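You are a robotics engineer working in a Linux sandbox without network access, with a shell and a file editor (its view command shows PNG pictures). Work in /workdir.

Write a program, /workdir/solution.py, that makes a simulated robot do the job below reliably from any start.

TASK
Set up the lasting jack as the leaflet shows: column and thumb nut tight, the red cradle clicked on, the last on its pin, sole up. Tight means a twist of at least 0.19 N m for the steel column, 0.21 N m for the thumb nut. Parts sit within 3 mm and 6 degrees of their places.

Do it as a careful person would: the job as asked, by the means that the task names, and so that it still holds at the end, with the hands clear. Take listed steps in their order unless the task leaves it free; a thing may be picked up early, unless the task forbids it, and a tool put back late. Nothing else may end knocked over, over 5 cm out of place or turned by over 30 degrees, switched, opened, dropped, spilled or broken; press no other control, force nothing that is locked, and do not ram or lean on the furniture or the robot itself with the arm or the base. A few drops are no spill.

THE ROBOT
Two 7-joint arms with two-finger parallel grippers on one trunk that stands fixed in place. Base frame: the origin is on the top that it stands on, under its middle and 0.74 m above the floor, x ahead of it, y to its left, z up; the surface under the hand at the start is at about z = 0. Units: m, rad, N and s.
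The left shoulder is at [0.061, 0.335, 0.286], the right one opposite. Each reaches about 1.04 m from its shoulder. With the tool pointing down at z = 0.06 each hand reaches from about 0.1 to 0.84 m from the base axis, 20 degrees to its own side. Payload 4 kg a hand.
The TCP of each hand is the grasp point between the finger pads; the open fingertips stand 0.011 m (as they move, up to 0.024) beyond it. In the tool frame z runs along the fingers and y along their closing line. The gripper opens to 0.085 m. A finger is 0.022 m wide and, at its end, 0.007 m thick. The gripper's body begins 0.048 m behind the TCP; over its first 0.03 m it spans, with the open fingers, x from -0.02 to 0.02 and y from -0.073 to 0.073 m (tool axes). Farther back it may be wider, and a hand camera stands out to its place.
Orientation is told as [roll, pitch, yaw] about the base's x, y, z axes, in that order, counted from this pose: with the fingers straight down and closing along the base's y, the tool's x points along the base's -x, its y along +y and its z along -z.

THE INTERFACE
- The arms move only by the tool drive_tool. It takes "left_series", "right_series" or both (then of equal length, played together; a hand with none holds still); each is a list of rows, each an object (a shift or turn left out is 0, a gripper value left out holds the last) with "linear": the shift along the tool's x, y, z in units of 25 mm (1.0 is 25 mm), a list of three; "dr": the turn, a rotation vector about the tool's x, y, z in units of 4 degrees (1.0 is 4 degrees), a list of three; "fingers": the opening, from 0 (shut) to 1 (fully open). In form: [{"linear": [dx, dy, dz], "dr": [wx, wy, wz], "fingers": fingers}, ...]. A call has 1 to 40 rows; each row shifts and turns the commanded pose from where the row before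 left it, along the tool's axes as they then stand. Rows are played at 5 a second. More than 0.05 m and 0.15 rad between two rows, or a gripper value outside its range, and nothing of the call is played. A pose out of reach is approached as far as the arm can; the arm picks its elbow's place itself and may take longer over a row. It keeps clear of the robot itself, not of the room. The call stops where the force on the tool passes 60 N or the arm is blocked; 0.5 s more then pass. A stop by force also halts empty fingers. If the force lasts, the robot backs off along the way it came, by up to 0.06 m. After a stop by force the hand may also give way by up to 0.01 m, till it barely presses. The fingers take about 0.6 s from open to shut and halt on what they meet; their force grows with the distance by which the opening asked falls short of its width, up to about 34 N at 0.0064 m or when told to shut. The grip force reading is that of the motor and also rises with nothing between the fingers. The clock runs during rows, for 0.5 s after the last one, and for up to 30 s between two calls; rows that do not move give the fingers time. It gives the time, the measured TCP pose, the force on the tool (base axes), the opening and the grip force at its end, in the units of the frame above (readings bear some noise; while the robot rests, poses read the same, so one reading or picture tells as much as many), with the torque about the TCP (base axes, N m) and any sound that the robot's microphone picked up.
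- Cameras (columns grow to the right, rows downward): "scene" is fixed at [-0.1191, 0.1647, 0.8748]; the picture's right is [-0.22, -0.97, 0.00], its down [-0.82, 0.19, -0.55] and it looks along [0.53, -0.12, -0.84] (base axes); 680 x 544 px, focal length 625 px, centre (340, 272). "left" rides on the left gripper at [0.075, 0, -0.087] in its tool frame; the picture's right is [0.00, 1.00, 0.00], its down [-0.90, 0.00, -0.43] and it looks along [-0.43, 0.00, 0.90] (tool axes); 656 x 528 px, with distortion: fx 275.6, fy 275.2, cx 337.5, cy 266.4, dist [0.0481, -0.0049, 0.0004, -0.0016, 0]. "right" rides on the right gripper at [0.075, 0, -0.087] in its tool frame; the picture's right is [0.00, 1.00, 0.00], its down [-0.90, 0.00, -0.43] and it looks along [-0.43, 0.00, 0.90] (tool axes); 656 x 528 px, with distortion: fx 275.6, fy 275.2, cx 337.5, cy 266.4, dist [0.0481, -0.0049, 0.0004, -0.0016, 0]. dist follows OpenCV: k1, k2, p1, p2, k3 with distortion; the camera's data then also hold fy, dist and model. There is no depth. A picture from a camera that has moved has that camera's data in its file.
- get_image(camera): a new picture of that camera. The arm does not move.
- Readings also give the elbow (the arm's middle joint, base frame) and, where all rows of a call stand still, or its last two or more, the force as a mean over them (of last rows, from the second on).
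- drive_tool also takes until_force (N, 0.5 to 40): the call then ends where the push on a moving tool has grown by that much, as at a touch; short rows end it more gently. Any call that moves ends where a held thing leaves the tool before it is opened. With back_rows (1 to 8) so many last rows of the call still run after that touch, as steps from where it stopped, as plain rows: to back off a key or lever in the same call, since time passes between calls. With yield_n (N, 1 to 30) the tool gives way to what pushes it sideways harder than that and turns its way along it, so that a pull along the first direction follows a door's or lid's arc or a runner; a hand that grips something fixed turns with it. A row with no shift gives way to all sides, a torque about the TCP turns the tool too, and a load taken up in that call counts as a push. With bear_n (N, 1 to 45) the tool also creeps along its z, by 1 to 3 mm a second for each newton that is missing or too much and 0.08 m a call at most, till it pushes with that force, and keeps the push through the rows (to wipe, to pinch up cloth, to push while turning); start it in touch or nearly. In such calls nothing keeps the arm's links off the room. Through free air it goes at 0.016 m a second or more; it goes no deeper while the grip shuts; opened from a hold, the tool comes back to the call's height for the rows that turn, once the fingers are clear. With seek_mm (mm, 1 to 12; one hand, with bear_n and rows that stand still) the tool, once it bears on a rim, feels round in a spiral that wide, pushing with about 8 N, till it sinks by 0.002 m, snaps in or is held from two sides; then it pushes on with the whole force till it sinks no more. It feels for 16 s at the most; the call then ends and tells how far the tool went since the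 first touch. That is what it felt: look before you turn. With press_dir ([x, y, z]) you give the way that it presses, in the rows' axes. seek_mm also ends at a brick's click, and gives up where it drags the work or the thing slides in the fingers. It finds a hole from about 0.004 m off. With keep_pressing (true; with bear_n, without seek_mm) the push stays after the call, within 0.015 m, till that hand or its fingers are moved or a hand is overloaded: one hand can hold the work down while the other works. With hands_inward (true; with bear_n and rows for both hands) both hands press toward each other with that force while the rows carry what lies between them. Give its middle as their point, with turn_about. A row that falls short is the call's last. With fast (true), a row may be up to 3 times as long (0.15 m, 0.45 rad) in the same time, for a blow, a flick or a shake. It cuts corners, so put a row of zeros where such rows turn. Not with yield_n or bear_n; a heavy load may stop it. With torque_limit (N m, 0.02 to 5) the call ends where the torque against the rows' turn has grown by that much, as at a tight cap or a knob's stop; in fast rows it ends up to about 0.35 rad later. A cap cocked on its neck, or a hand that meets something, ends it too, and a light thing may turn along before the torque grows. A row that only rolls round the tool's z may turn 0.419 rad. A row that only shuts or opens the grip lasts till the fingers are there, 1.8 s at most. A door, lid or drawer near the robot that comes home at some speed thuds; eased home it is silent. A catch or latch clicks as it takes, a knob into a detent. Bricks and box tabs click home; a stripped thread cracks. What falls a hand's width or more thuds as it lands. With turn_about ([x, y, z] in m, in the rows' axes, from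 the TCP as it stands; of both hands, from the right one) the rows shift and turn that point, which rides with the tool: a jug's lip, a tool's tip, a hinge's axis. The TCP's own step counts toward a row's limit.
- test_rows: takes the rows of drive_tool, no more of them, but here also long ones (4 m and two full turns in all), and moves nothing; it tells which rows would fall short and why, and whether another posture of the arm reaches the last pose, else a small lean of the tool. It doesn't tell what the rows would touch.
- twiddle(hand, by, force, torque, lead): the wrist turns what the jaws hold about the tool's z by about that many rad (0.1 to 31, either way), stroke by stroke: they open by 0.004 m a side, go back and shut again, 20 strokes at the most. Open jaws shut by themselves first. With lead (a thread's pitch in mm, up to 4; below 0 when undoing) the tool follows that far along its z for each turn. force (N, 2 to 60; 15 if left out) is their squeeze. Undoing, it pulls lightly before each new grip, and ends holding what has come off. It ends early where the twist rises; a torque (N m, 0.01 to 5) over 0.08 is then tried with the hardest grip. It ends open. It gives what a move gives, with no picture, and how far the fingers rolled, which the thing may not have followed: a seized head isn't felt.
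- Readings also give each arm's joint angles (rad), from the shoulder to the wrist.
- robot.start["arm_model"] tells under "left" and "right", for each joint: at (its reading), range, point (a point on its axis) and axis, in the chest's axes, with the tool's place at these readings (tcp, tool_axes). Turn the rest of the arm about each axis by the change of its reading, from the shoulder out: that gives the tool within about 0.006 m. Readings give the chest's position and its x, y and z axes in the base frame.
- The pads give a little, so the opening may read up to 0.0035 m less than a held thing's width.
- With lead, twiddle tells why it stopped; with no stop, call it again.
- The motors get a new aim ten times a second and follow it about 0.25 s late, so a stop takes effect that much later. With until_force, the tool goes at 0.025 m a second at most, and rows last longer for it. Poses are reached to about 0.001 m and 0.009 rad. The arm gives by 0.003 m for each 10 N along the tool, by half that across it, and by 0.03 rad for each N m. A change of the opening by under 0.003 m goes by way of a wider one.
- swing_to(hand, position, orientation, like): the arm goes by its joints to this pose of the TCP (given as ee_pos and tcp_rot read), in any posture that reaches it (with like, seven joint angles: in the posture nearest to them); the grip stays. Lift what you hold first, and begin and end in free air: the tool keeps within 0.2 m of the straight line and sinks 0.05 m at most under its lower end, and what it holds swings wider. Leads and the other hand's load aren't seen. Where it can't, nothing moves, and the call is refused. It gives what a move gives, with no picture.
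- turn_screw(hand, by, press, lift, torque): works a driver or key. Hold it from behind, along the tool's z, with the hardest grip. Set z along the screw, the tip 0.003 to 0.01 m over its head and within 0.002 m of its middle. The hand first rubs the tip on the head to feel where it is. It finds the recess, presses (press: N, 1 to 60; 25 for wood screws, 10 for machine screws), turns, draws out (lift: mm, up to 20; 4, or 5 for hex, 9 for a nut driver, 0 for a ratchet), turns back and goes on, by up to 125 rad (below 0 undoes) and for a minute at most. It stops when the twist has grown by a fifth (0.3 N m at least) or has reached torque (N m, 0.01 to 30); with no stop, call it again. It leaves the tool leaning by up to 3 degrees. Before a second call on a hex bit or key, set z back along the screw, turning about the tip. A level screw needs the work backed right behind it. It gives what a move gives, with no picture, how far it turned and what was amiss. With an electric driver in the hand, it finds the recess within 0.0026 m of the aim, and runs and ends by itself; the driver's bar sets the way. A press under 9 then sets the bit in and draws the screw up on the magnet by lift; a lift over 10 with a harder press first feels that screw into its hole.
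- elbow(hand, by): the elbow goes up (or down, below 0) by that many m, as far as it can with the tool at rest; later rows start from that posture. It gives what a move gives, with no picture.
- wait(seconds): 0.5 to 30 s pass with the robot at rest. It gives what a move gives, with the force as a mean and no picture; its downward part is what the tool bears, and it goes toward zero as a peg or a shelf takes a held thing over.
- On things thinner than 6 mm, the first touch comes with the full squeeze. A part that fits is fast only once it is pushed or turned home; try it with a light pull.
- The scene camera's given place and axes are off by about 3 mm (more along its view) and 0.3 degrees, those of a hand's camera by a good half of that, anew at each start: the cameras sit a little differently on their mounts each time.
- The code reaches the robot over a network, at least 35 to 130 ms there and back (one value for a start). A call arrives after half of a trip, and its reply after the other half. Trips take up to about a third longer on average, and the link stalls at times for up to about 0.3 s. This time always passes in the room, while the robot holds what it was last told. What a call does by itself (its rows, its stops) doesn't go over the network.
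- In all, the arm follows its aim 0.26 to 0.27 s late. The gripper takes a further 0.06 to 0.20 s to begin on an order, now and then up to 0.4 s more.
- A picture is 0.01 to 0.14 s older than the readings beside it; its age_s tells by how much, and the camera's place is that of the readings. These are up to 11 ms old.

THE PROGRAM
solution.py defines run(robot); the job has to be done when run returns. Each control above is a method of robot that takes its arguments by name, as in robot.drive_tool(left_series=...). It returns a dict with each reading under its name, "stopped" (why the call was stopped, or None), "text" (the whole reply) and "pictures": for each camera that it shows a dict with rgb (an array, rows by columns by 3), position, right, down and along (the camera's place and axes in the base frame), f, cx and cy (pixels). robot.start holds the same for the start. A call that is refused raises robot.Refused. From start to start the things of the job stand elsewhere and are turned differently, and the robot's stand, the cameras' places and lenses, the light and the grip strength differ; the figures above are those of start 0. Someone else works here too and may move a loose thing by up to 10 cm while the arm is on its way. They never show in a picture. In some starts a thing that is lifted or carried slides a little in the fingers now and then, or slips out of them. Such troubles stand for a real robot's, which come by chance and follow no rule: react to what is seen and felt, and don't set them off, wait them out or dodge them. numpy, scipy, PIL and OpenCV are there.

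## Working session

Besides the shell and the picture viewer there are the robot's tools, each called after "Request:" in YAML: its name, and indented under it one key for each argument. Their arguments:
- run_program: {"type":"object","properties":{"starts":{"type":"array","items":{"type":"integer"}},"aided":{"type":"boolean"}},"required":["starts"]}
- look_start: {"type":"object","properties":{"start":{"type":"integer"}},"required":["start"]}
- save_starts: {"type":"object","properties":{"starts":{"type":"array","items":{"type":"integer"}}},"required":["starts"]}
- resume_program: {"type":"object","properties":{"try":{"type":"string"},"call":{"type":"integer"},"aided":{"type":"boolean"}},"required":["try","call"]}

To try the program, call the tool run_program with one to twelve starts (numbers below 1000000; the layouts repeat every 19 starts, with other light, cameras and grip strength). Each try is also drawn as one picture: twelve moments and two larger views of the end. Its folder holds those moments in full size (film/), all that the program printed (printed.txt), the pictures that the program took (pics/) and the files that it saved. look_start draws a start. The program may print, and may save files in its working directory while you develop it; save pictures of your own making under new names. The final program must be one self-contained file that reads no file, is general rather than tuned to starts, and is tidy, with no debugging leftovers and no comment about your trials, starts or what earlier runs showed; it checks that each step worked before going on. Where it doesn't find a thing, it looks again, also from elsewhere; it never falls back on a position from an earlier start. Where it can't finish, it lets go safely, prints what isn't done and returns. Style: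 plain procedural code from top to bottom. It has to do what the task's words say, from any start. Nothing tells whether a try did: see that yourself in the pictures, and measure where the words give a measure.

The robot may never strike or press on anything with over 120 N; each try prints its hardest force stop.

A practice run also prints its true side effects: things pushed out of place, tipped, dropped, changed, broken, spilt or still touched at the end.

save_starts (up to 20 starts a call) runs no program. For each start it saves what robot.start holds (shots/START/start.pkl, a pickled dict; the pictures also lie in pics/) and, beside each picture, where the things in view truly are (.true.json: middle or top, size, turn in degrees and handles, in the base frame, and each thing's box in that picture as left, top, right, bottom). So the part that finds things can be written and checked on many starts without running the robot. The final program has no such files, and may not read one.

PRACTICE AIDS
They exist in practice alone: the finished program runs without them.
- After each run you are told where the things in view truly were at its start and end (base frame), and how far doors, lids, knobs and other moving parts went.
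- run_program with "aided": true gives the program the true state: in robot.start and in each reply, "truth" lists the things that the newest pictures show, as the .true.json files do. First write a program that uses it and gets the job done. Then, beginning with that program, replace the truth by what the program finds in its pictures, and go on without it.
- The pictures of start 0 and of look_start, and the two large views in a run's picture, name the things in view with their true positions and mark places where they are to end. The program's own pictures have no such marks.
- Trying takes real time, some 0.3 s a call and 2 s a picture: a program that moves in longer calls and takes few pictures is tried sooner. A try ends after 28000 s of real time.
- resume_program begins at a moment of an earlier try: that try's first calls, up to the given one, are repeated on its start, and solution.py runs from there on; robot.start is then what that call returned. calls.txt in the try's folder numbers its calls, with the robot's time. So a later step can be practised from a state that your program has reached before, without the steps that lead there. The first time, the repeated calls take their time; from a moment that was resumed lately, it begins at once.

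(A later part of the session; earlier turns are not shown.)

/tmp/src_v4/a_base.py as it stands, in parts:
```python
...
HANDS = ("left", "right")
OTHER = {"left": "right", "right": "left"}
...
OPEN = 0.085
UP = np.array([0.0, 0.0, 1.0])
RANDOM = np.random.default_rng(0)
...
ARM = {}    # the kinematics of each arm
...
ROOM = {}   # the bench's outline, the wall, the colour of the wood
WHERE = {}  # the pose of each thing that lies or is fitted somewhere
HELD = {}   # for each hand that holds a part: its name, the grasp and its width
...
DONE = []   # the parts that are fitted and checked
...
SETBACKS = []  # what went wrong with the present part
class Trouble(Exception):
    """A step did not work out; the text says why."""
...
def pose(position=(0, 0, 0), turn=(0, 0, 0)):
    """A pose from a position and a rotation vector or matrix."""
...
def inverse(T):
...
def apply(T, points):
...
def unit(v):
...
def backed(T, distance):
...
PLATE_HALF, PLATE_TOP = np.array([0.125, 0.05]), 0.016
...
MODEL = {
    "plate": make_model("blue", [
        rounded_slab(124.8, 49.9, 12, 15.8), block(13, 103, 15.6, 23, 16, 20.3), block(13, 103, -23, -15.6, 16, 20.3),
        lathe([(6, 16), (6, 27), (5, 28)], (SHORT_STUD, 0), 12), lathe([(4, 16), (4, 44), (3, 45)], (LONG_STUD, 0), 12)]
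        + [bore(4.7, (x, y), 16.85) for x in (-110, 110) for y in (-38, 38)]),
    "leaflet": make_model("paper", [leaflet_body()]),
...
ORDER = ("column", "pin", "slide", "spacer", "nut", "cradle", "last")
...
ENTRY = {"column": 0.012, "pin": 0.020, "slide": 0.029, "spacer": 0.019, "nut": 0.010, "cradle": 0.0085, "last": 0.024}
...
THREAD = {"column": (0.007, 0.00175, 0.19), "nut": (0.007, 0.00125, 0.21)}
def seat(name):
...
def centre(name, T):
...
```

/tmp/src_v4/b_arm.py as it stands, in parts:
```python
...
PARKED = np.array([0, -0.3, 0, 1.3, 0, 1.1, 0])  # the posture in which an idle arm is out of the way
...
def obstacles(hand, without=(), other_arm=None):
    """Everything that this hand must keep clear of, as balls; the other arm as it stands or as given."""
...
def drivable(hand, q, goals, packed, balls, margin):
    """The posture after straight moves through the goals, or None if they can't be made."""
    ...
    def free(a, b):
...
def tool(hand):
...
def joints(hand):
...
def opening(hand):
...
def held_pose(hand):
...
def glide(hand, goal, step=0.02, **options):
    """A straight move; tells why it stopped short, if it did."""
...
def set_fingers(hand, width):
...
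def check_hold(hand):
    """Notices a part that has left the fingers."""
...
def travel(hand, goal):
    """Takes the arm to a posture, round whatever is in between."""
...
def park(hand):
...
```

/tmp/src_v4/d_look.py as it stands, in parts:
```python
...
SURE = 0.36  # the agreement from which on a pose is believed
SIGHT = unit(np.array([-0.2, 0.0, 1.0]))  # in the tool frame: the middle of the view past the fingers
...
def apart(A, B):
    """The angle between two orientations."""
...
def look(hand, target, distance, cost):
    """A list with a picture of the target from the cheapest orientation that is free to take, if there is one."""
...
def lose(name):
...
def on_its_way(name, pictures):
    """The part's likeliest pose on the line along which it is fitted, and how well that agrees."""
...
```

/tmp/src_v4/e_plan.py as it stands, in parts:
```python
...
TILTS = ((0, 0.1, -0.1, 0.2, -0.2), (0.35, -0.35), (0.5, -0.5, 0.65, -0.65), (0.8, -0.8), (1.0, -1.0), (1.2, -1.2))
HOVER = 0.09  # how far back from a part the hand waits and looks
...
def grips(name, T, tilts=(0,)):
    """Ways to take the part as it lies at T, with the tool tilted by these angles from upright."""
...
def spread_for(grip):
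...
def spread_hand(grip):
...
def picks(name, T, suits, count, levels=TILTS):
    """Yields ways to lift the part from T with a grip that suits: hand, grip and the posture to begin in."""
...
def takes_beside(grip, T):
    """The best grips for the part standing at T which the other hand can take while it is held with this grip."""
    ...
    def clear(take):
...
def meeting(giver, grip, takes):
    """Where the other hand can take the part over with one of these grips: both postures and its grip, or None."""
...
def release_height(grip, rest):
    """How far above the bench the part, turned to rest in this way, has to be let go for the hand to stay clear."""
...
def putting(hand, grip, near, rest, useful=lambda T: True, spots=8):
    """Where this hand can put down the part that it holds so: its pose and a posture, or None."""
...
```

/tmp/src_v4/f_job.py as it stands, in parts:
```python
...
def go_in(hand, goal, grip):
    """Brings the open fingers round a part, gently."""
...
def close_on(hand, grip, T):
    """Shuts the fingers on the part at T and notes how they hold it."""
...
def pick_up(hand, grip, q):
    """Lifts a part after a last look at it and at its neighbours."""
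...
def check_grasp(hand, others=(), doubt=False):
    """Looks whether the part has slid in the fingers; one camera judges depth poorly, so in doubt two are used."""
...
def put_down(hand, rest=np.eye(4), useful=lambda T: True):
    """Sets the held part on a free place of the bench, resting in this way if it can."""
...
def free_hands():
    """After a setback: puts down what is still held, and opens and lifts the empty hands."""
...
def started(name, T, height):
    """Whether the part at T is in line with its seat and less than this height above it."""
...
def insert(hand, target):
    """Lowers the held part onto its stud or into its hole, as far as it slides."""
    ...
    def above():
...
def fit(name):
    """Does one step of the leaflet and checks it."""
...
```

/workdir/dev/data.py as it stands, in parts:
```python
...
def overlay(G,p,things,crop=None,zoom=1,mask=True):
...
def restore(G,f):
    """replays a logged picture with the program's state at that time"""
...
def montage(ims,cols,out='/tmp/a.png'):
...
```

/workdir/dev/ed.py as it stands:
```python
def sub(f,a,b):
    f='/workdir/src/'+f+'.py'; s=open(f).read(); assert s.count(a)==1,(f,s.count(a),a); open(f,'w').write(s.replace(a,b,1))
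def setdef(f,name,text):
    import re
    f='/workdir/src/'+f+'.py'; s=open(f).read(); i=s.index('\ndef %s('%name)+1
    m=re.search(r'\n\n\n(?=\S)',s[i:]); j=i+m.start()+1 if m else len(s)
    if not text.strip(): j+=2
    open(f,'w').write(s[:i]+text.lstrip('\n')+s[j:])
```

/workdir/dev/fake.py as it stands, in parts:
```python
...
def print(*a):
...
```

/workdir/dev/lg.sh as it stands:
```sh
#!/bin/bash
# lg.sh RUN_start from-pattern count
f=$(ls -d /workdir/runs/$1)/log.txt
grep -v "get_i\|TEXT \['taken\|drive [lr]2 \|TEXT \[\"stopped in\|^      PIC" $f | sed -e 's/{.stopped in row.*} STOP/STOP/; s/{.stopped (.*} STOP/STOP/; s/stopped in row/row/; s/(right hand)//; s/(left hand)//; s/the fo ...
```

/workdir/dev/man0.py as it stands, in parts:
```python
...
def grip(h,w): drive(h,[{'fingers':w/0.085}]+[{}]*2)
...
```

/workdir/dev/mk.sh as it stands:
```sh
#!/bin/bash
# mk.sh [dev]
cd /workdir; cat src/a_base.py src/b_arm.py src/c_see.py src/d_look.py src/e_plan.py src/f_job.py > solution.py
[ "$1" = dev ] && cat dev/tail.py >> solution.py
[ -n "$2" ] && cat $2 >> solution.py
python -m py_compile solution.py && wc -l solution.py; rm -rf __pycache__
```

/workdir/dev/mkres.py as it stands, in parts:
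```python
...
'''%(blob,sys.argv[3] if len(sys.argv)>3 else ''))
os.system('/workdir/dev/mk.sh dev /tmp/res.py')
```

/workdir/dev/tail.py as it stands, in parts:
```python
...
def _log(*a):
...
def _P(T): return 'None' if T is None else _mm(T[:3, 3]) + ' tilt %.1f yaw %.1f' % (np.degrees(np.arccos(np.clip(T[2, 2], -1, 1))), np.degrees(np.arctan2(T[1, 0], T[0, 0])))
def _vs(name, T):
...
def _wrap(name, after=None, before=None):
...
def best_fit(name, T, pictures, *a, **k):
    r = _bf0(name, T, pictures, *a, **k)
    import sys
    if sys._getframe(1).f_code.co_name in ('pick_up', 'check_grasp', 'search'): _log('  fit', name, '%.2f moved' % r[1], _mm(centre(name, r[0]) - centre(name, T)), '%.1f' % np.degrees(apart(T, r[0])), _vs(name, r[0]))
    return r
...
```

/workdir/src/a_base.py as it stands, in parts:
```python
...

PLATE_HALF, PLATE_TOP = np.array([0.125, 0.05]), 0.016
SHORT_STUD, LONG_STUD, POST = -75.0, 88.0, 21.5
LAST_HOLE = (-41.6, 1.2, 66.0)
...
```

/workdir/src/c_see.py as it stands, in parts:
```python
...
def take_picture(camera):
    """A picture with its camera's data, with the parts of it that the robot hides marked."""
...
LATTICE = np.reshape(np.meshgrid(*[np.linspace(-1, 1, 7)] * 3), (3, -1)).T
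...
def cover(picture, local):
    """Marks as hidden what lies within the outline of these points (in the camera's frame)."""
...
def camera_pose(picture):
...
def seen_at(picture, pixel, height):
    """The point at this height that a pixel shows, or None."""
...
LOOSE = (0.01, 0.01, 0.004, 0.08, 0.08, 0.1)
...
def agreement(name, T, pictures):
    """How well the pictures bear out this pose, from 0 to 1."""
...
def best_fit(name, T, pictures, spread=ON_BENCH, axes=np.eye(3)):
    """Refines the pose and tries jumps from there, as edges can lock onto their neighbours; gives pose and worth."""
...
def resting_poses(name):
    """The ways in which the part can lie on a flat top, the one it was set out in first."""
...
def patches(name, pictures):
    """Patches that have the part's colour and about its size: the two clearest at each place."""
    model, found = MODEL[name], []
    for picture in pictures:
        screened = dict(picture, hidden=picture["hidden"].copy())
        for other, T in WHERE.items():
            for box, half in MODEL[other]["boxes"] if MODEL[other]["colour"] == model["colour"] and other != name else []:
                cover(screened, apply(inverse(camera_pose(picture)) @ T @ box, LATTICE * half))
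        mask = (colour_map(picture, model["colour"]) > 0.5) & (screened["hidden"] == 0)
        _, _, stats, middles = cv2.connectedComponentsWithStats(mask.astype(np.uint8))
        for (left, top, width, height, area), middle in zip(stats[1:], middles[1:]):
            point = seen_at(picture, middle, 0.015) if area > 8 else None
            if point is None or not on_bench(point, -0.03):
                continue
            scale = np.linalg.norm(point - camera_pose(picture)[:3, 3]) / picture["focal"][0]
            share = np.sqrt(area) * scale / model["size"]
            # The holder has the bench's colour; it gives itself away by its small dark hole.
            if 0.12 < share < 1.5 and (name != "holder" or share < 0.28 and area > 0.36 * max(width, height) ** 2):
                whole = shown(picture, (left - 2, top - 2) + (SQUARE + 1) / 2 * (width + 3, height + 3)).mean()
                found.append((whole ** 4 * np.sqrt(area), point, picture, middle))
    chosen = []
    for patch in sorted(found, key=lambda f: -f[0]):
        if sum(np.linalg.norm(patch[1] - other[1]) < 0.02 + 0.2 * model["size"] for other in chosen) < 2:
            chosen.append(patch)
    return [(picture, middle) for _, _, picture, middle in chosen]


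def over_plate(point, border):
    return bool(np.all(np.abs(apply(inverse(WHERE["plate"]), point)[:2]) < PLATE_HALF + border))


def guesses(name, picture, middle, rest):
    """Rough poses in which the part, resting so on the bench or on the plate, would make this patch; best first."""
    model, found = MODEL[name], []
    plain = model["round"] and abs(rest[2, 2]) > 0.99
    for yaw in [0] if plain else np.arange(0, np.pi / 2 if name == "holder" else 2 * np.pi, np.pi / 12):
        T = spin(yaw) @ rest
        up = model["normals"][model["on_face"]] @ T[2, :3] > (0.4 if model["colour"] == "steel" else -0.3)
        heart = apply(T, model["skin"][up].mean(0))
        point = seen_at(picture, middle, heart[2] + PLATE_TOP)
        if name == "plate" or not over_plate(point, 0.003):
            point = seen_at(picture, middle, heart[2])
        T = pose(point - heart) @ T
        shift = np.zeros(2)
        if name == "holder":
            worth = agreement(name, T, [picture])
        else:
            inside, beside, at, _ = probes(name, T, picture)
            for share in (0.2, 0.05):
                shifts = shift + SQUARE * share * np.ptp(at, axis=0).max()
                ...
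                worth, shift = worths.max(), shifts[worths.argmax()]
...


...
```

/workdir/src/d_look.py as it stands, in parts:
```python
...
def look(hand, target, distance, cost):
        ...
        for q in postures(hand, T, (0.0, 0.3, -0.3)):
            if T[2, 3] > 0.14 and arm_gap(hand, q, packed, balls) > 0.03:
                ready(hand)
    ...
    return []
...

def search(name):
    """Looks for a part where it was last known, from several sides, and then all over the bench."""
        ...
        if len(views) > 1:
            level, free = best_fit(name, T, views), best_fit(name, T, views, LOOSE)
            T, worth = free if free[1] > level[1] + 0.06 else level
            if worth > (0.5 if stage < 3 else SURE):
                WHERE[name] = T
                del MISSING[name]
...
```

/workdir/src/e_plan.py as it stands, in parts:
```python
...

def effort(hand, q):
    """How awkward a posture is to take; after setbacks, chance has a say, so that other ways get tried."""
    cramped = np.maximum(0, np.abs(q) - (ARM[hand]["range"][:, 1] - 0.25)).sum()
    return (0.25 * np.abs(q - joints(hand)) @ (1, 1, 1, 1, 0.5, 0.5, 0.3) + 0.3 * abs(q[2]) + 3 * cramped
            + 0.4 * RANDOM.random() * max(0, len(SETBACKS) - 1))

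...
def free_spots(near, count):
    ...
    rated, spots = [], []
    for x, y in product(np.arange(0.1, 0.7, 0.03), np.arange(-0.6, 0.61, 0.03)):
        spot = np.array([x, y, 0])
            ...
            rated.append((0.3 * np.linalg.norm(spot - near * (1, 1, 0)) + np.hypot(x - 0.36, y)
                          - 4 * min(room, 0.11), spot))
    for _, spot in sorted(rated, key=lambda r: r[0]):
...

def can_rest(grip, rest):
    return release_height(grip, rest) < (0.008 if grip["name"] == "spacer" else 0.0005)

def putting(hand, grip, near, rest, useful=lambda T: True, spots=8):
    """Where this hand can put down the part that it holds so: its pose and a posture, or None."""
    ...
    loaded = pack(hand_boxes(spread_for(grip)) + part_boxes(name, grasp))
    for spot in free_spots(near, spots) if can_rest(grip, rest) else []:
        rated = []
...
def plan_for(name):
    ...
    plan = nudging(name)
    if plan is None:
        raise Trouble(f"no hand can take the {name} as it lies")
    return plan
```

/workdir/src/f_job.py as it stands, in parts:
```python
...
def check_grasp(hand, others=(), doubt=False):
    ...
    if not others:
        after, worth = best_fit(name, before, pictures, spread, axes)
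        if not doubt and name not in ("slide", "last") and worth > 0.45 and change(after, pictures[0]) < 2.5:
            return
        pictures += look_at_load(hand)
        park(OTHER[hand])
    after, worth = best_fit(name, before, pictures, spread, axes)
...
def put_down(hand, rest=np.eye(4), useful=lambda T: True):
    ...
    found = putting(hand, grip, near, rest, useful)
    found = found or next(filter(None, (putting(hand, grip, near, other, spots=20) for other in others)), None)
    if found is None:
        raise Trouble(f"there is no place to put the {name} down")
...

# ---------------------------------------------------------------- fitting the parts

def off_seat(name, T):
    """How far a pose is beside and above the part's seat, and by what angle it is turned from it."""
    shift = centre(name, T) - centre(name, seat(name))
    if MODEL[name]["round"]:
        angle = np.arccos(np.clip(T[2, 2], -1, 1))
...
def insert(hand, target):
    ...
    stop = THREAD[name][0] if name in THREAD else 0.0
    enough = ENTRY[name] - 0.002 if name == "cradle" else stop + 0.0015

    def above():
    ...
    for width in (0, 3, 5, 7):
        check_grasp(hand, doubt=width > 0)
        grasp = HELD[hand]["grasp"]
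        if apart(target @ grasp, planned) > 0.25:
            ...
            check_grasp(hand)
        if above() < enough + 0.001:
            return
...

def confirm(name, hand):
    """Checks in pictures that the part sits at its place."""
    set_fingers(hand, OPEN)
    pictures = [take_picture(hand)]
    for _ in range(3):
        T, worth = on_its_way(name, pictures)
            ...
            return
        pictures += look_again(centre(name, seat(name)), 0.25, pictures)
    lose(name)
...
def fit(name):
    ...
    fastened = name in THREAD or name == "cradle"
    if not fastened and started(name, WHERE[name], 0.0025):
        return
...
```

```bash
cd /workdir; dev/lg.sh 023_start14 "> pass_over" 60 200 | grep -v "^   #.*swing"; dev/lg.sh 025_start26 "> insert left \[.*tilt 180\|> insert right \[.*tilt 180" 50 200
```

```text
> pass_over right 
> check_grasp right last 
  fit last 0.08 moved [-0.9 0.1 -0.9] 2.2  | err [2.9 -41.4 1.1] true tilt 124 yaw -2.0
  fit last 0.32 moved [15.3 -2.0 14.5] 11.1  | err [16.6 -34.6 13.4] true tilt 124 yaw -2.0
  fit last 0.08 moved [1.2 0.7 1.7] 1.8  | err [8.7 -49.1 6.8] true tilt 124 yaw -2.0
  fit last 0.31 moved [1.6 -0.1 -0.3] 4.8  | err [3.9 -22.2 0.7] true tilt 124 yaw -2.0
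  fit last 0.21 moved [4.2 -19.3 4.7] 3.0  | err [15.7 -77.1 14.1] true tilt 124 yaw -2.0
  fit last 0.79 moved [3.2 7.3 3.7] 6.5  | err [8.2 -3.4 7.3] true tilt 124 yaw -2.0
  fit last 0.47 moved [1.3 -2.6 1.2] 11.9  | err [20.1 -64.2 17.0] true tilt 124 yaw -2.0
  fit last 0.40 moved [-9.7 -8.9 -6.2] 4.1  | err [4.0 -8.1 5.1] true tilt 124 yaw -2.0
  fit last 0.00 moved [-0.5 -4.3 -1.0] 0.7  | err [28.9 -72.7 25.4] true tilt 124 yaw -2.0
< check_grasp part moved in tool axes [20.1 -0.5 39.6] [2.7 -50.8 -3.4] | err [8.2 -3.4 7.3] true tilt 124 yaw -2.0 -> [401.3 46.3 327.5] tilt 120.6 yaw -61.1 cpu 3.8
   #440 999.3 drive l3 p[369.3 113.9 298.7] r[-87.3 -44.0 -3.8] F[-0.3,0.5,-0.1] T[0.03,-0.01,-0.01] w69.1 g0   
   #441 1003.4 drive l10 p[417.2 80.7 339.4] r[-56.1 -23.4 -61.0] F[0.3,0.3,-0.9] T[-0.01,-0.03,-0.01] w69.1 g0 {'until_force': 6}  
   #442 1006.0 drive l5 p[395.1 59.4 322.1] r[-56.7 -23.0 -61.2] F[0.2,-0.4,-0.2] T[-0.04,0.01,-0.04] w69.1 g0 {'until_force': 6}  
   #443 1007.4 drive l4 p[394.9 59.4 322.0] r[-56.4 -23.1 -61.3] F[-0.4,0.4,0.8] T[-0.01,-0.03,-0.04] w69.1 g0 {'until_force': 6}  
   #444 1009.0 drive l3 p[394.8 59.4 322.4] r[-55.9 -23.5 -61.6] F[0.1,0.5,0.0] T[-0.1,0.03,-0.05] w57.3 g26   
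< close_on last w 57.3 [401.3 46.3 327.5] tilt 120.6 yaw -61.1 | err [8.2 -3.4 7.3] true tilt 124 yaw -2.0 cpu 0.0
   #445 1010.4 drive r3 p[402.9 0.8 332.3] r[-87.3 44.1 -176.1] F[0.1,-0.3,0.8] T[0.02,-0.01,-0.02] w80.0 g0   
   #446 1012.6 drive r8 p[407.1 -89.5 335.8] r[-87.3 44.1 -176.1] F[1.4,0.4,0.9] T[0.0,-0.04,-0.02] w80.0 g0   
> check_grasp left last 
  fit last 0.77 moved [-7.1 2.6 -7.0] 4.8  | err [0.5 -0.6 -0.1] true tilt 124 yaw -2.0
< check_grasp part moved in tool axes [8.0 0.7 6.5] [3.5 -3.3 -0.2] | err [0.5 -0.6 -0.1] true tilt 124 yaw -2.0 -> [393.0 47.4 321.6] tilt 125.7 yaw -64.5 cpu 0.5
< pass_over  cpu 7.6
> insert left [141.1 33.6 165.0] tilt 180.0 yaw -90.0 
> check_grasp left last {'doubt': False}
  fit last 0.86 moved [-0.7 0.3 1.0] 3.2  | err [-0.0 -1.1 1.6] true tilt 176 yaw 0.0
   #458 1032.2 drive r3 p[467.1 -328.4 701.3] r[0.1 59.6 -179.8] F[-0.2,-0.4,-0.5] T[0.01,-0.03,-0.01] w84.8 g0   
< look_at_load 1 cpu 0.4
  fit last 0.85 moved [-0.4 0.4 0.6] 2.5  | err [0.4 0.2 1.1] true tilt 177 yaw 0.0
< check_grasp part moved in tool axes [0.4 -0.4 -0.6] [-2.4 -0.6 -0.0] | err [0.4 0.2 1.1] true tilt 177 yaw 0.0 -> [141.6 33.9 230.0] tilt 177.6 yaw -90.3 cpu 0.8
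   #465 1055.0 drive l5 p[141.4 43.3 201.8] r[-1.4 -3.9 -89.8] F[0.4,-0.7,-0.6] T[0.0,0.02,-0.02] w57.3 g26 {'until_force': 6}  
   #466 1056.4 drive l4 p[140.5 42.5 198.8] r[-1.0 -3.6 -89.4] F[0.2,-0.1,0.3] T[-0.04,0.02,0.0] w57.3 g25 {'until_force': 6}  
   #467 1057.8 drive l4 p[142.0 42.2 199.8] r[-1.0 -3.6 -89.9] F[-0.5,0.2,-0.4] T[0.0,0.0,0.01] w57.3 g26 {'until_force': 6}  
   #468 1059.2 drive l4 p[141.4 43.1 200.2] r[-1.0 -3.6 -89.4] F[0.0,-0.6,0.6] T[-0.02,0.01,0.02] w57.3 g26 {'until_force': 6}  
   #469 1062.2 drive l14 p[142.5 41.4 172.5] r[-1.1 -3.6 -89.3] F[-0.4,-0.3,-0.1] T[0.0,0.0,0.05] w57.3 g26 {'until_force': 4} STOP row 12 : FORCE
< insert off seat [1.7 0.4 5.7] cpu 0.8
   #470 1064.3 drive l3 p[143.1 41.6 171.6] r[-1.1 -3.6 -89.3] F[1.2,-0.1,1.2] T[0.0,0.03,-0.02] w69.5 g0   
   #471 1066.5 drive l8 p[143.7 47.0 260.6] r[-1.1 -3.6 -89.3] F[-0.5,-1.2,-0.1] T[0.0,0.04,-0.01] w69.5 g0   
   #472 1068.1 drive l3 p[143.7 47.0 260.6] r[-1.1 -3.6 -89.3] F[0.7,0.6,0.0] T[0.0,0.02,-0.01] w85.0 g0   
< on_its_way last 0.87 off seat [0.6 0.4 16.6] | err [-0.1 1.2 0.3] true tilt 179 yaw 1.0 cpu 0.1
< fit last cpu 23.0
END 1079.2 cpu 105.811370416
> insert right [483.6 59.0 165.0] tilt 180.0 yaw -180.0 
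> check_grasp right last {'doubt': False}
  fit last 0.81 moved [-0.4 0.3 0.7] 3.2  | err [0.2 0.8 2.4] true tilt 179 yaw -90.0
   #378 804.6 drive l3 p[467.5 329.2 702.3] r[-0.1 59.4 179.8] F[-0.4,-0.4,-0.4] T[0.0,0.01,0.01] w84.5 g0   
   #379 808.0 swing l p[457.2 272.9 472.3] r[-13.4 38.1 177.6] F[-0.3,0.0,0.2] T[0.01,-0.02,0.0] w84.5 g0   
   #380 810.8 swing l p[424.3 215.7 380.9] r[-41.6 43.2 150.4] F[0.1,-0.2,0.4] T[0.02,0.02,-0.04] w84.5 g0   
   #381 812.2 swing l p[357.5 110.7 344.1] r[-28.9 47.9 144.4] F[-0.5,0.3,-0.5] T[-0.02,-0.01,0.03] w84.5 g0   
   #382 813.5 swing l p[362.0 73.3 280.0] r[-32.2 42.7 137.2] F[0.2,0.2,0.6] T[0.01,-0.02,-0.02] w84.5 g0   
< look_at_load 1 cpu 1.2
   #385 818.3 swing l p[375.8 123.5 388.1] r[1.1 40.7 173.7] F[0.0,0.5,0.0] T[0.0,0.0,-0.03] w84.5 g0   
   #386 821.0 swing l p[454.3 212.6 526.2] r[6.8 44.2 -175.9] F[0.2,0.3,-0.2] T[0.02,-0.02,-0.05] w84.5 g0   
   #387 823.4 swing l p[467.3 328.7 701.7] r[0.8 59.5 -179.5] F[-0.2,1.0,-0.2] T[-0.02,0.01,-0.03] w84.5 g0   
  fit last 0.80 moved [-0.9 -0.3 0.7] 2.6  | err [-1.2 -0.9 2.4] true tilt 179 yaw -90.0
< check_grasp part moved in tool axes [0.9 -0.3 -0.5] [-2.6 0.3 0.0] | err [-1.2 -0.9 2.4] true tilt 179 yaw -90.0 -> [482.7 59.8 229.4] tilt 177.5 yaw 179.9 cpu 2.6
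   #388 826.1 drive r5 p[526.7 59.8 195.5] r[-1.9 -1.4 0.6] F[0.3,0.9,-3.1] T[-0.03,-0.08,0.01] w51.5 g31 {'until_force': 6}  
   #389 827.5 drive r4 p[529.0 60.0 194.6] r[-1.9 -1.4 0.6] F[-0.2,-0.9,-1.9] T[0.0,-0.06,0.03] w51.5 g32 {'until_force': 6}  
   #390 828.9 drive r4 p[527.7 60.3 195.4] r[-1.5 -1.3 0.5] F[-0.1,0.1,-2.2] T[0.0,-0.11,0.02] w51.5 g32 {'until_force': 6}  
   #391 830.3 drive r4 p[528.3 59.4 195.9] r[-1.5 -1.5 1.1] F[0.2,0.8,-1.8] T[-0.01,-0.04,-0.02] w51.5 g32 {'until_force': 6}  
   #392 831.7 drive r4 p[528.1 60.7 195.5] r[-2.2 -1.4 0.6] F[-0.8,-0.2,-2.0] T[0.04,-0.04,0.01] w51.5 g32 {'until_force': 6}  
   #393 834.4 drive r14 p[528.2 58.1 171.8] r[-1.9 -0.8 0.6] F[-1.8,-0.9,-2.0] T[-0.12,0.05,-0.02] w51.5 g32 {'until_force': 4} STOP row 10 : FORCE
   #394 851.6 drive r10 p[528.1 58.8 169.1] r[-2.2 -0.9 -0.1] F[-5.5,-4.6,7.2] T[-0.43,0.32,0.04] w51.5 g32 {'bear_n': 10,'seek_mm': 2,'press_dir': [0.013999542671148512,0.03299077746587093,0.99935760
      TEXT ['the right tool went since the first touch: [0.0004,0.0004,0.0]']
> check_grasp right last 
  fit last 0.78 moved [0.3 0.2 0.1] 0.4  | err [-0.4 -0.8 1.3] true tilt 178 yaw -91.0
   #397 856.8 swing l p[462.8 217.1 446.2] r[-4.6 34.2 177.5] F[-0.1,-0.7,-1.0] T[0.01,0.01,-0.02] w84.5 g0   
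   #398 859.2 swing l p[371.6 172.6 277.9] r[-24.2 25.4 161.0] F[-0.1,-1.0,0.6] T[0.02,0.0,0.0] w84.5 g0   
   #399 862.5 swing l p[361.4 72.2 217.8] r[-32.1 42.4 137.3] F[0.4,0.3,0.7] T[0.02,0.01,-0.02] w84.5 g0   
< look_at_load 1 cpu 1.7
   #402 866.9 swing l p[396.7 107.8 405.0] r[-12.5 52.9 167.8] F[-0.6,0.1,-0.2] T[-0.01,0.03,-0.01] w84.5 g0   
   #403 870.7 swing l p[458.5 218.2 501.6] r[-1.3 43.1 -176.3] F[-0.1,0.1,0.8] T[0.01,-0.01,0.0] w84.5 g0   
   #404 873.7 swing l p[467.7 328.8 701.5] r[-0.1 59.7 179.9] F[-0.2,0.6,-0.3] T[-0.01,0.03,-0.04] w84.5 g0   
  fit last 0.80 moved [-0.4 0.1 0.5] 1.1  | err [-1.1 -1.1 1.7] true tilt 178 yaw -91.0
< check_grasp part moved in tool axes [0.6 0.0 -0.5] [-1.2 -0.3 0.2] | err [-1.1 -1.1 1.7] true tilt 178 yaw -91.0 -> [483.3 59.0 167.7] tilt 178.3 yaw 179.4 cpu 3.0
   #405 876.8 drive r6 p[529.6 60.2 210.0] r[-1.4 -1.2 0.7] F[-0.1,-0.1,-1.4] T[-0.03,-0.07,0.01] w51.5 g32 {'until_force': 14}  
> check_grasp right last {'doubt': True}
  fit last 0.78 moved [1.1 0.1 -0.3] 1.4  | err [0.4 -0.6 2.0] true tilt 177 yaw -90.0
   #408 881.8 swing l p[404.1 167.3 536.9] r[-5.8 33.3 151.8] F[0.9,0.2,-1.0] T[0.0,0.02,0.01] w84.5 g0   
   #409 886.2 swing l p[390.1 107.6 334.5] r[-35.4 38.4 143.9] F[-0.5,0.5,-0.8] T[0.01,-0.02,-0.02] w84.5 g0   
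   #410 888.2 swing l p[362.8 74.0 258.4] r[-32.4 42.8 136.9] F[-1.2,0.5,-0.2] T[0.03,0.0,0.01] w84.5 g0   
< look_at_load 1 cpu 1.6
   #413 896.2 swing l p[237.3 44.7 307.3] r[-30.0 -6.5 79.5] F[0.2,-0.2,0.6] T[0.01,0.04,0.02] w84.5 g0   
   #414 898.6 swing l p[399.7 149.9 410.3] r[-22.2 16.4 123.3] F[0.3,-0.1,0.1] T[-0.01,0.01,-0.01] w84.5 g0   
   #415 901.0 swing l p[468.6 377.5 570.3] r[-14.5 41.5 164.2] F[0.0,0.2,1.0] T[0.03,0.05,0.0] w84.5 g0   
   #416 902.6 swing l p[467.6 328.6 702.0] r[0.1 59.7 -179.9] F[0.2,-0.6,-0.2] T[0.0,0.01,-0.02] w84.5 g0   
  fit last 0.80 moved [-0.1 -0.1 0.2] 0.5  | err [-0.7 -1.2 2.5] true tilt 177 yaw -90.0
< check_grasp part moved in tool axes [0.1 -0.1 -0.3] [-0.5 -0.0 -0.1] | err [-0.7 -1.2 2.5] true tilt 177 yaw -90.0 -> [484.7 59.8 208.6] tilt 178.5 yaw -179.9 cpu 2.8
   #417 904.5 drive r4 p[528.5 59.6 194.7] r[-0.1 -1.7 0.7] F[0.0,0.4,-2.6] T[-0.01,-0.02,0.02] w51.5 g32 {'until_force': 6}  
   #418 906.0 drive r14 p[527.7 58.7 189.1] r[-0.1 -1.8 0.7] F[0.0,-0.5,-1.3] T[0.02,-0.07,0.0] w51.5 g32 {'until_force': 4} STOP row 5 : FORCE
   #419 923.2 drive r10 p[527.8 57.3 188.3] r[0.6 -2.2 1.2] F[-0.4,2.5,6.2] T[0.22,-0.03,0.01] w51.5 g32 {'bear_n': 10,'seek_mm': 3,'press_dir': [0.03199453894628011,0.0019989747547278923,0.9994860447
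      TEXT ['the right tool went since the first touch: [0.0003,-0.0021,-0.0006]']
> check_grasp right last 
```

```bash
cd /workdir; cat > /tmp/e.py <<'E'
import sys; sys.path.insert(0,'/workdir/dev')
from ed import *
setdef('d_look','look_again','''
def look_again(target, distance, earlier, across=None):
    """A picture of the target from a direction unlike those of the earlier ones: from above, or across an axis."""
    sights = [unit(target - camera_pose(picture)[:3, 3]) for picture in earlier]

    def remoteness(hand):
        return (np.linalg.norm(target[:2] - ARM[hand]["shoulder"][:2])
                + 0.25 * (np.abs(joints(hand) - PARKED).max() < 0.15))

    def cost(hand, R):
        sight = R[:3, :3] @ SIGHT
        likeness = sum(max(0, 0.6 - np.linalg.norm(sight - other)) for other in sights)
        return 0.3 * apart(R, tool(hand)) + 8 * likeness + (2 * R[2, 2] if across is None else 6 * abs(sight @ across))

    for hand in sorted(HANDS, key=remoteness):
        pictures = hand not in HELD and look(hand, target, distance, lambda R: cost(hand, R))
        if pictures:
            return pictures
    return []
''')
sub('d_look','if T[2, 3] > 0.14 and arm_gap','if T[2, 3] > 0.06 and arm_gap')
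E
python /tmp/e.py; python dev/mkres.py 025_start19 217 '
def assemble():
    HELD.clear(); P=[]
    for k in range(5): P+=look_again(np.array([0.2366,0.0391,0.009]),0.2,P,UP)
'
```

```text
2108 solution.py
205 {'WHERE': ['plate', 'leaflet', 'last', 'cradle', 'nut', 'holder', 'column', 'pin', 'slide', 'spacer'], 'HELD': [], 'MISSING': [], 'DONE': ['column', 'pin', 'slide', 'spacer']}
```

Request:
resume_program:
  try: "025_start19"
  call: 217
  aided: true

```text
start 19: the program ran to its end; ended at 517 s after 22 calls; force stops 0; side effects: none; picture: runs/026_start19/film.png
truly, at the start (base frame, m): brass pin middle [0.626, 0.162, 0.026], turned -67.0 degrees; toe slide middle [0.116, 0.174, 0.057], turned -100.0 degrees; black spacer middle [0.183, 0.194, 0.005], turned -64.0 degrees; green last middle [0.545, 0.282, 0.033], turned -95.0 degrees; steel column middle [0.538, -0.014, 0.038], turned 78.0 degrees; thumb nut middle [0.118, -0.022, 0.009], turned 37.0 degrees; toe cradle middle [0.322, 0.214, 0.011], turned 18.0 degrees; leaflet middle [0.413, -0.276, 0.133], turned -170.0 degrees
truly, at the end (base frame, m): brass pin middle [0.525, 0.06, 0.097], turned -86.0 degrees; toe slide middle [0.394, 0.06, 0.073], turned 180.0 degrees; black spacer middle [0.363, 0.06, 0.031], turned -49.0 degrees; green last middle [0.545, 0.282, 0.033], turned -95.0 degrees; steel column middle [0.525, 0.06, 0.054], turned 78.0 degrees; thumb nut middle [0.279, 0.04, 0.009], turned 165.0 degrees; toe cradle middle [0.322, 0.214, 0.011], turned 18.0 degrees
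Not done: nut, cradle, last.
```

```bash
cd /workdir; cat > /tmp/t.py <<'E'
exec(open('/workdir/dev/state.py').read())
d='/workdir/runs/'+sys.argv[1]+'/'; name=sys.argv[2]
P=[restore(G,f) for f in sorted(glob.glob(d+'v*.pkl'))]
t=P[-1]['truth']; t=t['things'] if isinstance(t,dict) else t; t=[x for x in t if name in x['name']][0]; print(t)
rests=resting_poses(name); ims=[]
for r in rests:
    if abs(r[2,2])<0.9: continue
    T=pose((*t['centre'][:2],0))@r
    T,w=best_fit(name,T,P); print(r[2,2],round(w,2),[round(float(agreement(name,T,[p])),2) for p in P],T[:3,3],[round(float(best_fit(name,T,[p])[1]),2) for p in P])
    ims+=[overlay(G,p,[(name,T)],250) for p in P]
print([round(np.degrees(np.arccos(unit(camera_pose(p)[:3,3]-T[:3,3])[2]))) for p in P])
montage(ims,len(P))
E
python /tmp/t.py 026_start19 nut
```

```text
{'name': 'thumb nut', 'centre': [0.279, 0.04, 0.009], 'size': [0.032, 0.032, 0.018], 'yaw': 165.0, 'tilt': 0, 'foot_top_z': [0.0, 0.018]}
1.0 0.71 [0.7, 0.6, 0.74, 0.8, 0.76] [ 0.279  0.04  -0.   ] [0.7, 0.62, 0.74, 0.8, 0.76]
-1.0 0.39 [0.45, 0.32, 0.42, 0.43, 0.36] [0.279 0.04  0.018] [0.45, 0.33, 0.6, 0.52, 0.51]
[60, 26, 38, 46, 40]
```

View /tmp/a.png

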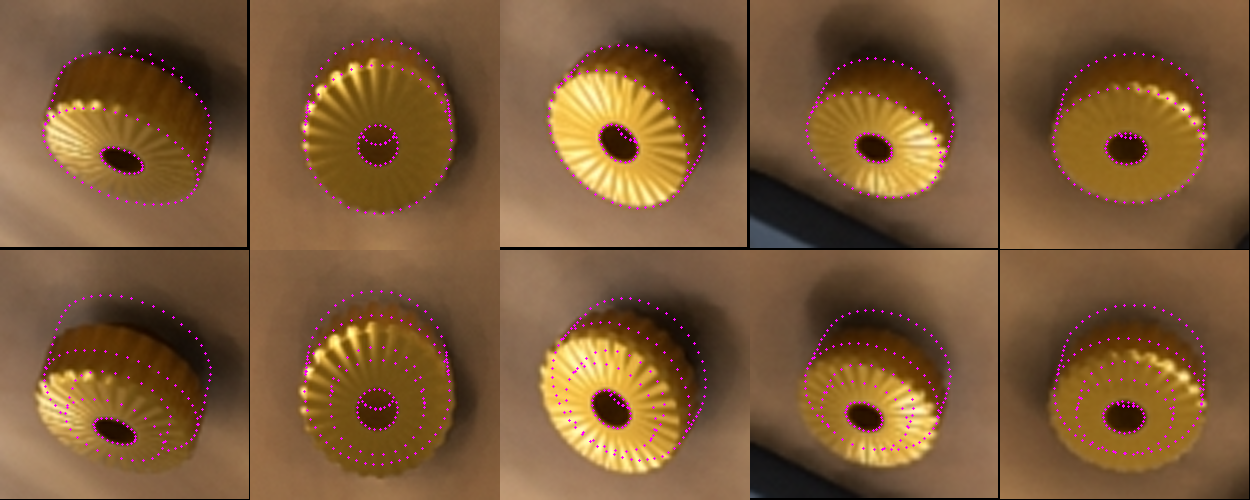

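```bash
cd /workdir; cat > /tmp/e.py <<'E'
import sys; sys.path.insert(0,'/workdir/dev')
from ed import *
setdef('c_see','over_plate','''
def lying_at(picture, pixel, height):
    """The point that a pixel shows, if it is this high over the bench or over a flat top of the jack."""
    for name in ("column", "slide", "plate"):
        if name in DONE or name == "plate" and "bench" in ROOM:
            box, half = MODEL[name]["boxes"][0]
            point = seen_at(picture, pixel, apply(WHERE[name] @ box, half * UP)[2] + height)
            if np.all(np.abs(apply(inverse(WHERE[name] @ box), point)[:2]) < half[:2] + 0.003):
                return point
    return seen_at(picture, pixel, height)
''')
sub('c_see','''        point = seen_at(picture, middle, heart[2] + PLATE_TOP)
        if name == "plate" or not over_plate(point, 0.003):
            point = seen_at(picture, middle, heart[2])
''','''        point = (seen_at if name == "plate" else lying_at)(picture, middle, heart[2])
''')
sub('c_see','''        screened = dict(picture, hidden=picture["hidden"].copy())
        for other, T in WHERE.items():
            for box, half in MODEL[other]["boxes"] if MODEL[other]["colour"] == model["colour"] and other != name else []:
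                cover(screened, apply(inverse(camera_pose(picture)) @ T @ box, LATTICE * half))
''','''        screened = dict(picture, hidden=picture["hidden"].copy())
        for piece in alike:
            cover(screened, apply(inverse(camera_pose(picture)), piece))
''')
sub('c_see','''    model, found = MODEL[name], []
    for picture in pictures:
        screened''','''    model, found = MODEL[name], []
    alike = [apply(T @ box, LATTICE * half) for other, T in WHERE.items() for box, half in MODEL[other]["boxes"]
             if other != name and MODEL[other]["colour"] == model["colour"]]
    for picture in pictures:
        screened''')
sub('a_base','PLATE_HALF, PLATE_TOP = np.array([0.125, 0.05]), 0.016\n','PLATE_TOP = 0.016\n')

sub('d_look','''def search(name):''','''def which_way_round(name, T, views):
    """Tells the two ends of a round part apart by close views from the side; gives its pose and worth."""
    close = []
    for _ in range(2):
        close += look_again(centre(name, T), 0.2, close, T[:3, 2])
    turned = T @ pose((0, 0, MODEL[name]["vertices"][:, 2].max()), (np.pi, 0, 0))
    return max((best_fit(name, U, close + views[:2 - len(close)]) for U in (T, turned)), key=lambda f: f[1])


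def search(name):''')
sub('d_look','''            level, free = best_fit(name, T, views), best_fit(name, T, views, LOOSE)
            T, worth = free if free[1] > level[1] + 0.06 else level
            if worth > (0.5 if stage < 3 else SURE):
''','''            T, worth = best_fit(name, T, views)
            if name in THREAD and worth > SURE:
                T, worth = which_way_round(name, T, views)
            propped, better = best_fit(name, T, views, LOOSE)
            if better > agreement(name, T, views) + 0.06 and apply(propped, MODEL[name]["vertices"])[:, 2].min() > -0.002:
                T, worth = propped, better
            if worth > (0.5 if stage < 3 else SURE):
''')

sub('e_plan','''def effort(hand, q):
    """How awkward a posture is to take; after setbacks, chance has a say, so that other ways get tried."""
''','''def chance():
    """A random cost that grows with the setbacks, so that other ways get tried."""
    return RANDOM.random() * max(0, len(SETBACKS) - 1)


def effort(hand, q):
    """How awkward a posture is to take."""
''')
sub('e_plan','+ 0.4 * RANDOM.random() * max(0, len(SETBACKS) - 1))','+ 0.4 * chance())')
sub('e_plan','np.arange(0.1, 0.7, 0.03)','np.arange(0.19, 0.7, 0.03)')
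sub('e_plan','- 4 * min(room, 0.11), spot))','- 4 * min(room, 0.11) + 0.15 * chance(), spot))')
setdef('e_plan','can_rest','''
def can_rest(grip, rest, drop=0.0):
    return release_height(grip, rest) < max(drop, 0.008 if grip["name"] == "spacer" else 0.0005)
''')
sub('e_plan','useful=lambda T: True, spots=8):','useful=lambda T: True, spots=8, drop=0.0):')
sub('e_plan','if can_rest(grip, rest) else []','if can_rest(grip, rest, drop) else []')
sub('e_plan','''    if plan is None:
        raise Trouble(f"no hand can take''','''    if plan is None:
        lose(name)
        raise Trouble(f"no hand can take''')

sub('f_job','''    found = found or next(filter(None, (putting(hand, grip, near, other, spots=20) for other in others)), None)
''','''    for drop, other in product((0.0, 0.01, 0.03), others):
        found = found or putting(hand, grip, near, other, spots=20, drop=drop)
''')
sub('f_job','''    after, worth = best_fit(name, before, pictures, spread, axes)
    for swivel in (0.25, -0.25, 0.5, -0.5, 0.8, -0.8, 1.2, -1.2) if worth < 0.45 else ():
        turned = tool(hand) @ pose(turn=(0, swivel, 0)) @ inverse(HELD[hand]["grasp"])
        after, worth = max((after, worth), best_fit(name, turned, pictures, spread, axes), key=lambda f: f[1])
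''','''    fits = [best_fit(name, before, pictures, spread, axes)]
    for swivel in (0.25, -0.25, 0.5, -0.5, 0.8, -0.8, 1.2, -1.2) if fits[0][1] < 0.45 else ():
        turned = tool(hand) @ pose(turn=(0, swivel, 0)) @ inverse(HELD[hand]["grasp"])
        fits.append(best_fit(name, turned, pictures, spread, axes))
    after, worth = max(fits, key=lambda f: sum(agreement(name, f[0], [picture]) for picture in pictures)
                       + 0.1 * (f is fits[0]))
''')
setdef('f_job','pass_over','''
def meet(giver, takes):
    """Brings the empty hand before the held part, with a free way in to one of these grips; gives that grip."""
    taker, name = OTHER[giver], HELD[giver]["name"]
    for _ in range(3):
        found = meeting(giver, HELD[giver], takes)
        if found is None:
            break
        q_give, q_take, take = found
        travel(giver, q_give)
        if opening(taker) < OPEN - 0.003:
            set_fingers(taker, OPEN)
        travel(taker, q_take)
        check_grasp(giver, [take_picture(taker)])
        goal, fingers = held_pose(giver) @ take["grasp"], spread_hand(take)
        q = drivable(taker, joints(taker), [backed(goal, 0.035)], fingers, obstacles(taker), -0.001)
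        if q is not None and drivable(taker, q, [goal], fingers, obstacles(taker, (name,)), -0.001) is not None:
            return take
        park(taker)
    raise Trouble(f"there is no room to pass the {name} from hand to hand")


def pass_over(giver, takes):
    """Hands the held part to the other hand, which takes it with one of these grips."""
    taker, take = OTHER[giver], meet(giver, takes)
    T = held_pose(giver)
    go_in(taker, T @ take["grasp"], take)
    check_hold(giver)
    close_on(taker, take, T)
    set_fingers(giver, spread_for(HELD.pop(giver)))
    glide(giver, backed(tool(giver), HOVER))
    check_grasp(taker, [take_picture(giver)])
    park(giver)
''')
sub('f_job','''    enough = ENTRY[name] - 0.002 if name == "cradle" else stop + 0.0015
''','''    # The cradle is pressed home afterwards, and the last sinks the rest of the way by its own weight.
    enough, leeway = {"cradle": (ENTRY[name] - 0.002, 0.001), "last": (0.004, 0.006)}.get(name, (stop + 0.0015, 0.001))
''')
sub('f_job','''        check_grasp(hand, doubt=width > 0)
''','''        if name == "last" and (width or SETBACKS):
            confirm("pin", [])  # lifting the last off it may have drawn it out
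        check_grasp(hand, doubt=width > 0)
''')
sub('f_job','if above() < enough + 0.001:','if above() < enough + leeway:')
setdef('f_job','confirm','''
def confirm(name, pictures):
    """Checks in these pictures, and in more if need be, that the part sits at its place."""
    for _ in range(4):
        if len(pictures) > (name == "last"):
            T, worth = on_its_way(name, pictures)
            if worth > SURE and started(name, T, SEATED):
                return
        pictures += look_again(centre(name, seat(name)), 0.25, pictures, UP if len(pictures) == 1 else None)
    if name in DONE:
        DONE.remove(name)
    lose(name)
    raise Trouble(f"the {name} is not seen at its place")
''')
sub('f_job','''    confirm(name, hand)
''','''    set_fingers(hand, OPEN)
    confirm(name, [take_picture(hand)])
''')
sub('f_job','started(name, WHERE[name], 0.0025):','started(name, WHERE[name], SEATED):')
sub('f_job','''fitting the parts

''','''fitting the parts

SEATED = 0.0028  # how far above its seat a part may be seen and count as home


''')
setdef('f_job','assemble','''
def assemble():
    """Works through the steps in their order, with fresh attempts where one fails."""
    for _ in range(50):
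        name = next((name for name in ORDER if name not in DONE), None)
        if name is None or len(SETBACKS) > 15:
            return
        try:
            if SETBACKS:
                free_hands()
            fit(name)
            WHERE[name] = seat(name)
            DONE.append(name)
            SETBACKS.clear()
        except (Trouble, ValueError) as trouble:
            print(f"Setback: {trouble}.")
            SETBACKS.append(trouble)
''')
E
python /tmp/e.py; grep -n "PLATE_HALF\|over_plate" src/*; dev/lg.sh 025_start20 "=========== nut" 12
```

```text
> fit =========== nut 
< plan_for nut nut [] right w32 tilt 0 q [ 0.722  0.583 -0.     1.718  0.     0.841  1.634] cpu 2.5
> pick_up right nut [408.7 -21.0 -0.0] tilt 0.0 yaw 0.0 
   #235 535.6 swing r p[409.6 -20.7 117.8] r[-0.1 0.4 -45.0] F[0.3,-0.1,-0.2] T[0.02,0.0,-0.01] w85.3 g0   
  fit nut 0.71 moved [0.1 0.0 0.0] 0.0  | err [-0.2 0.1 -0.0] true tilt 0 yaw -84.0
   #238 538.6 drive r3 p[408.7 -21.2 117.7] r[-0.1 -0.1 -45.0] F[-0.6,-0.2,-0.2] T[-0.03,0.01,-0.03] w46.0 g0   
   #239 542.0 drive r6 p[408.8 -20.0 61.6] r[-0.1 -0.1 -45.0] F[-0.5,-0.3,-0.4] T[0.01,0.03,0.01] w46.0 g0 {'until_force': 6}  
   #240 543.5 drive r4 p[408.9 -21.3 64.0] r[0.4 0.4 -45.0] F[-0.2,-0.1,-0.6] T[0.02,0.05,0.01] w46.0 g0 {'until_force': 6}  
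   #241 544.9 drive r4 p[408.9 -21.3 63.8] r[-0.1 -0.1 -45.0] F[0.2,-0.1,0.5] T[-0.01,0.02,0.02] w46.0 g0 {'until_force': 6}  
   #242 547.6 drive r5 p[408.1 -21.6 27.7] r[-0.1 -0.1 -45.0] F[-0.5,-0.3,-1.0] T[0.01,0.04,-0.01] w46.0 g0 {'until_force': 6}  
   #243 549.0 drive r4 p[408.9 -20.4 27.0] r[-0.1 -0.1 -45.0] F[-0.3,0.0,-0.3] T[0.02,0.02,-0.01] w46.0 g0 {'until_force': 6}  
   #244 550.4 drive r4 p[409.4 -21.1 27.8] r[0.1 0.2 -44.9] F[-0.1,0.0,-0.9] T[0.0,-0.05,0.0] w46.0 g0 {'until_force': 6}  
   #245 551.9 drive r4 p[408.4 -20.2 29.0] r[0.2 0.2 -44.9] F[-0.1,-0.6,-0.3] T[0.01,0.0,-0.01] w46.0 g0 {'until_force': 6}  
```

```bash
cd /workdir; cat > /tmp/e.py <<'E'
import sys; sys.path.insert(0,'/workdir/dev')
from ed import *
setdef('f_job','confirm','''
def confirm(name, pictures):
    """Checks in these pictures, and in more if need be, that the part sits at its place."""
    for attempt in range(4):
        # A view from above tells little about the height of the last.
        if attempt or not pictures or name == "last":
            pictures += look_again(centre(name, seat(name)), 0.25, pictures, UP if len(pictures) == 1 else None)
        T, worth = on_its_way(name, pictures)
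        if worth > SURE and started(name, T, SEATED):
            return
    if name in DONE:
        DONE.remove(name)
    lose(name)
    raise Trouble(f"the {name} is not seen at its place")
''')
E
python /tmp/e.py; cat >> dev/tail.py <<'E'
_wrap('which_way_round', lambda r, n, *a: '%s %s %.2f%s' % (n, _P(r[0]), r[1], _vs(n, r[0])))
_wrap('confirm', lambda r, n, *a: n); _wrap('meet', None)
_fit0 = fit
def fit(name):
    try: return _fit0(name)
    except ValueError:
        _log(_tb.format_exc()); raise
E
sed -i "s/in ('pick_up', 'check_grasp', 'search')/in ('pick_up', 'check_grasp', 'search', '<genexpr>')/" dev/tail.py
cat > /tmp/x.py <<'E'
_fit1 = fit; _FL = set()
def fit(name):
    if name in ('nut', 'column') and name not in _FL and name in WHERE:
        _FL.add(name)
        flip = [r for r in resting_poses(name) if r[2, 2] < -0.9][0]
        def takes_of(grip):
            out = []
            for t in grips(name, flip):
                out.append(t)
            return out
        for hand, grip, q in picks(name, WHERE[name], lambda h, g: meeting(h, g, tb(g, flip)), 1, TILTS[:1]):
            pick_up(hand, grip, q); pass_over(hand, tb(grip, flip)); put_down(OTHER[hand], flip); lose(name); _log('FLIPPED', name)
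            break
        else: _log('NOFLIP', name)
    return _fit1(name)
def tb(grip, flip):
    global grips
    g0 = grips
    grips = lambda n, T, *a: [dict(t, fits=True) for t in g0(n, T, *a)]
    try: return takes_beside(grip, flip)
    finally: grips = g0
E
dev/mk.sh dev /tmp/x.py
```

```text
2172 solution.py
```

Request:
run_program:
  starts: [20,19]
  aided: true

```text
start 20: the program ran to its end; ended at 1320 s after 617 calls; force stops 0; side effects: none; picture: runs/027_start20/film.png
truly, at the start (base frame, m): brass pin middle [0.301, 0.191, 0.026], turned -93.0 degrees; toe slide middle [0.391, -0.225, 0.057], turned 69.0 degrees; black spacer middle [0.198, -0.083, 0.005], turned 63.0 degrees; green last middle [0.158, 0.096, 0.033], turned 138.0 degrees; steel column middle [0.15, 0.294, 0.038], turned 25.0 degrees; thumb nut middle [0.409, -0.021, 0.009], turned -84.0 degrees; toe cradle middle [0.251, -0.186, 0.011], turned 144.0 degrees; pin holder middle [0.38, 0.23, 0.008], turned -85.0 degrees; leaflet middle [0.619, -0.025, 0.133], turned -94.0 degrees
truly, at the end (base frame, m): brass pin middle [0.29, 0.075, 0.097], turned -92.0 degrees; toe slide middle [0.29, -0.057, 0.073], turned -90.0 degrees; black spacer middle [0.29, -0.088, 0.03], turned 18.0 degrees; green last middle [0.291, 0.033, 0.132], turned 0.0 degrees; steel column middle [0.29, 0.075, 0.054], turned -89.0 degrees; thumb nut middle [0.29, -0.088, 0.044], turned 103.0 degrees; toe cradle middle [0.29, -0.022, 0.131], turned 90.0 degrees
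Setback: the fingers met something on their way to the column.
Setback: the column did not lie as expected.
The jack is set up.

start 19: the program ran to its end; ended at 2536 s after 1041 calls; force stops 0; side effects: none; picture: runs/027_start19/film.png
truly, at the start (base frame, m): brass pin middle [0.626, 0.162, 0.026], turned -67.0 degrees; toe slide middle [0.116, 0.174, 0.057], turned -100.0 degrees; black spacer middle [0.183, 0.194, 0.005], turned -64.0 degrees; green last middle [0.545, 0.282, 0.033], turned -95.0 degrees; steel column middle [0.538, -0.014, 0.038], turned 78.0 degrees; thumb nut middle [0.118, -0.022, 0.009], turned 37.0 degrees; toe cradle middle [0.322, 0.214, 0.011], turned 18.0 degrees; leaflet middle [0.413, -0.276, 0.133], turned -170.0 degrees
truly, at the end (base frame, m): brass pin middle [0.525, 0.059, 0.097], turned -77.0 degrees; toe slide middle [0.392, 0.06, 0.073], turned 180.0 degrees; black spacer middle [0.362, 0.06, 0.03], turned -49.0 degrees; green last middle [0.483, 0.059, 0.132], turned -91.0 degrees; steel column middle [0.525, 0.06, 0.054], turned -21.0 degrees; thumb nut middle [0.362, 0.06, 0.044], turned -37.0 degrees; toe cradle middle [0.427, 0.06, 0.131], turned 1.0 degrees
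Setback: the column slipped out of the fingers.
Setback: the column was not found.
Setback: the column did not lie as expected.
Setback: the column was not found.
Setback: the column slipped out of the fingers.
Setback: the column was not found.
Setback: the nut slipped out of the fingers.
Setback: the right arm was stopped on its way: stopped (right hand): the held thing left the tool; the commanded pose is now the measured one.
Setback: the nut slipped out of the fingers.
Setback: the nut slipped out of the fingers.
Setback: the nut slipped out of the fingers.
Setback: the last slipped out of the fingers.
Setback: the last slipped out of the fingers.
The jack is set up.
```

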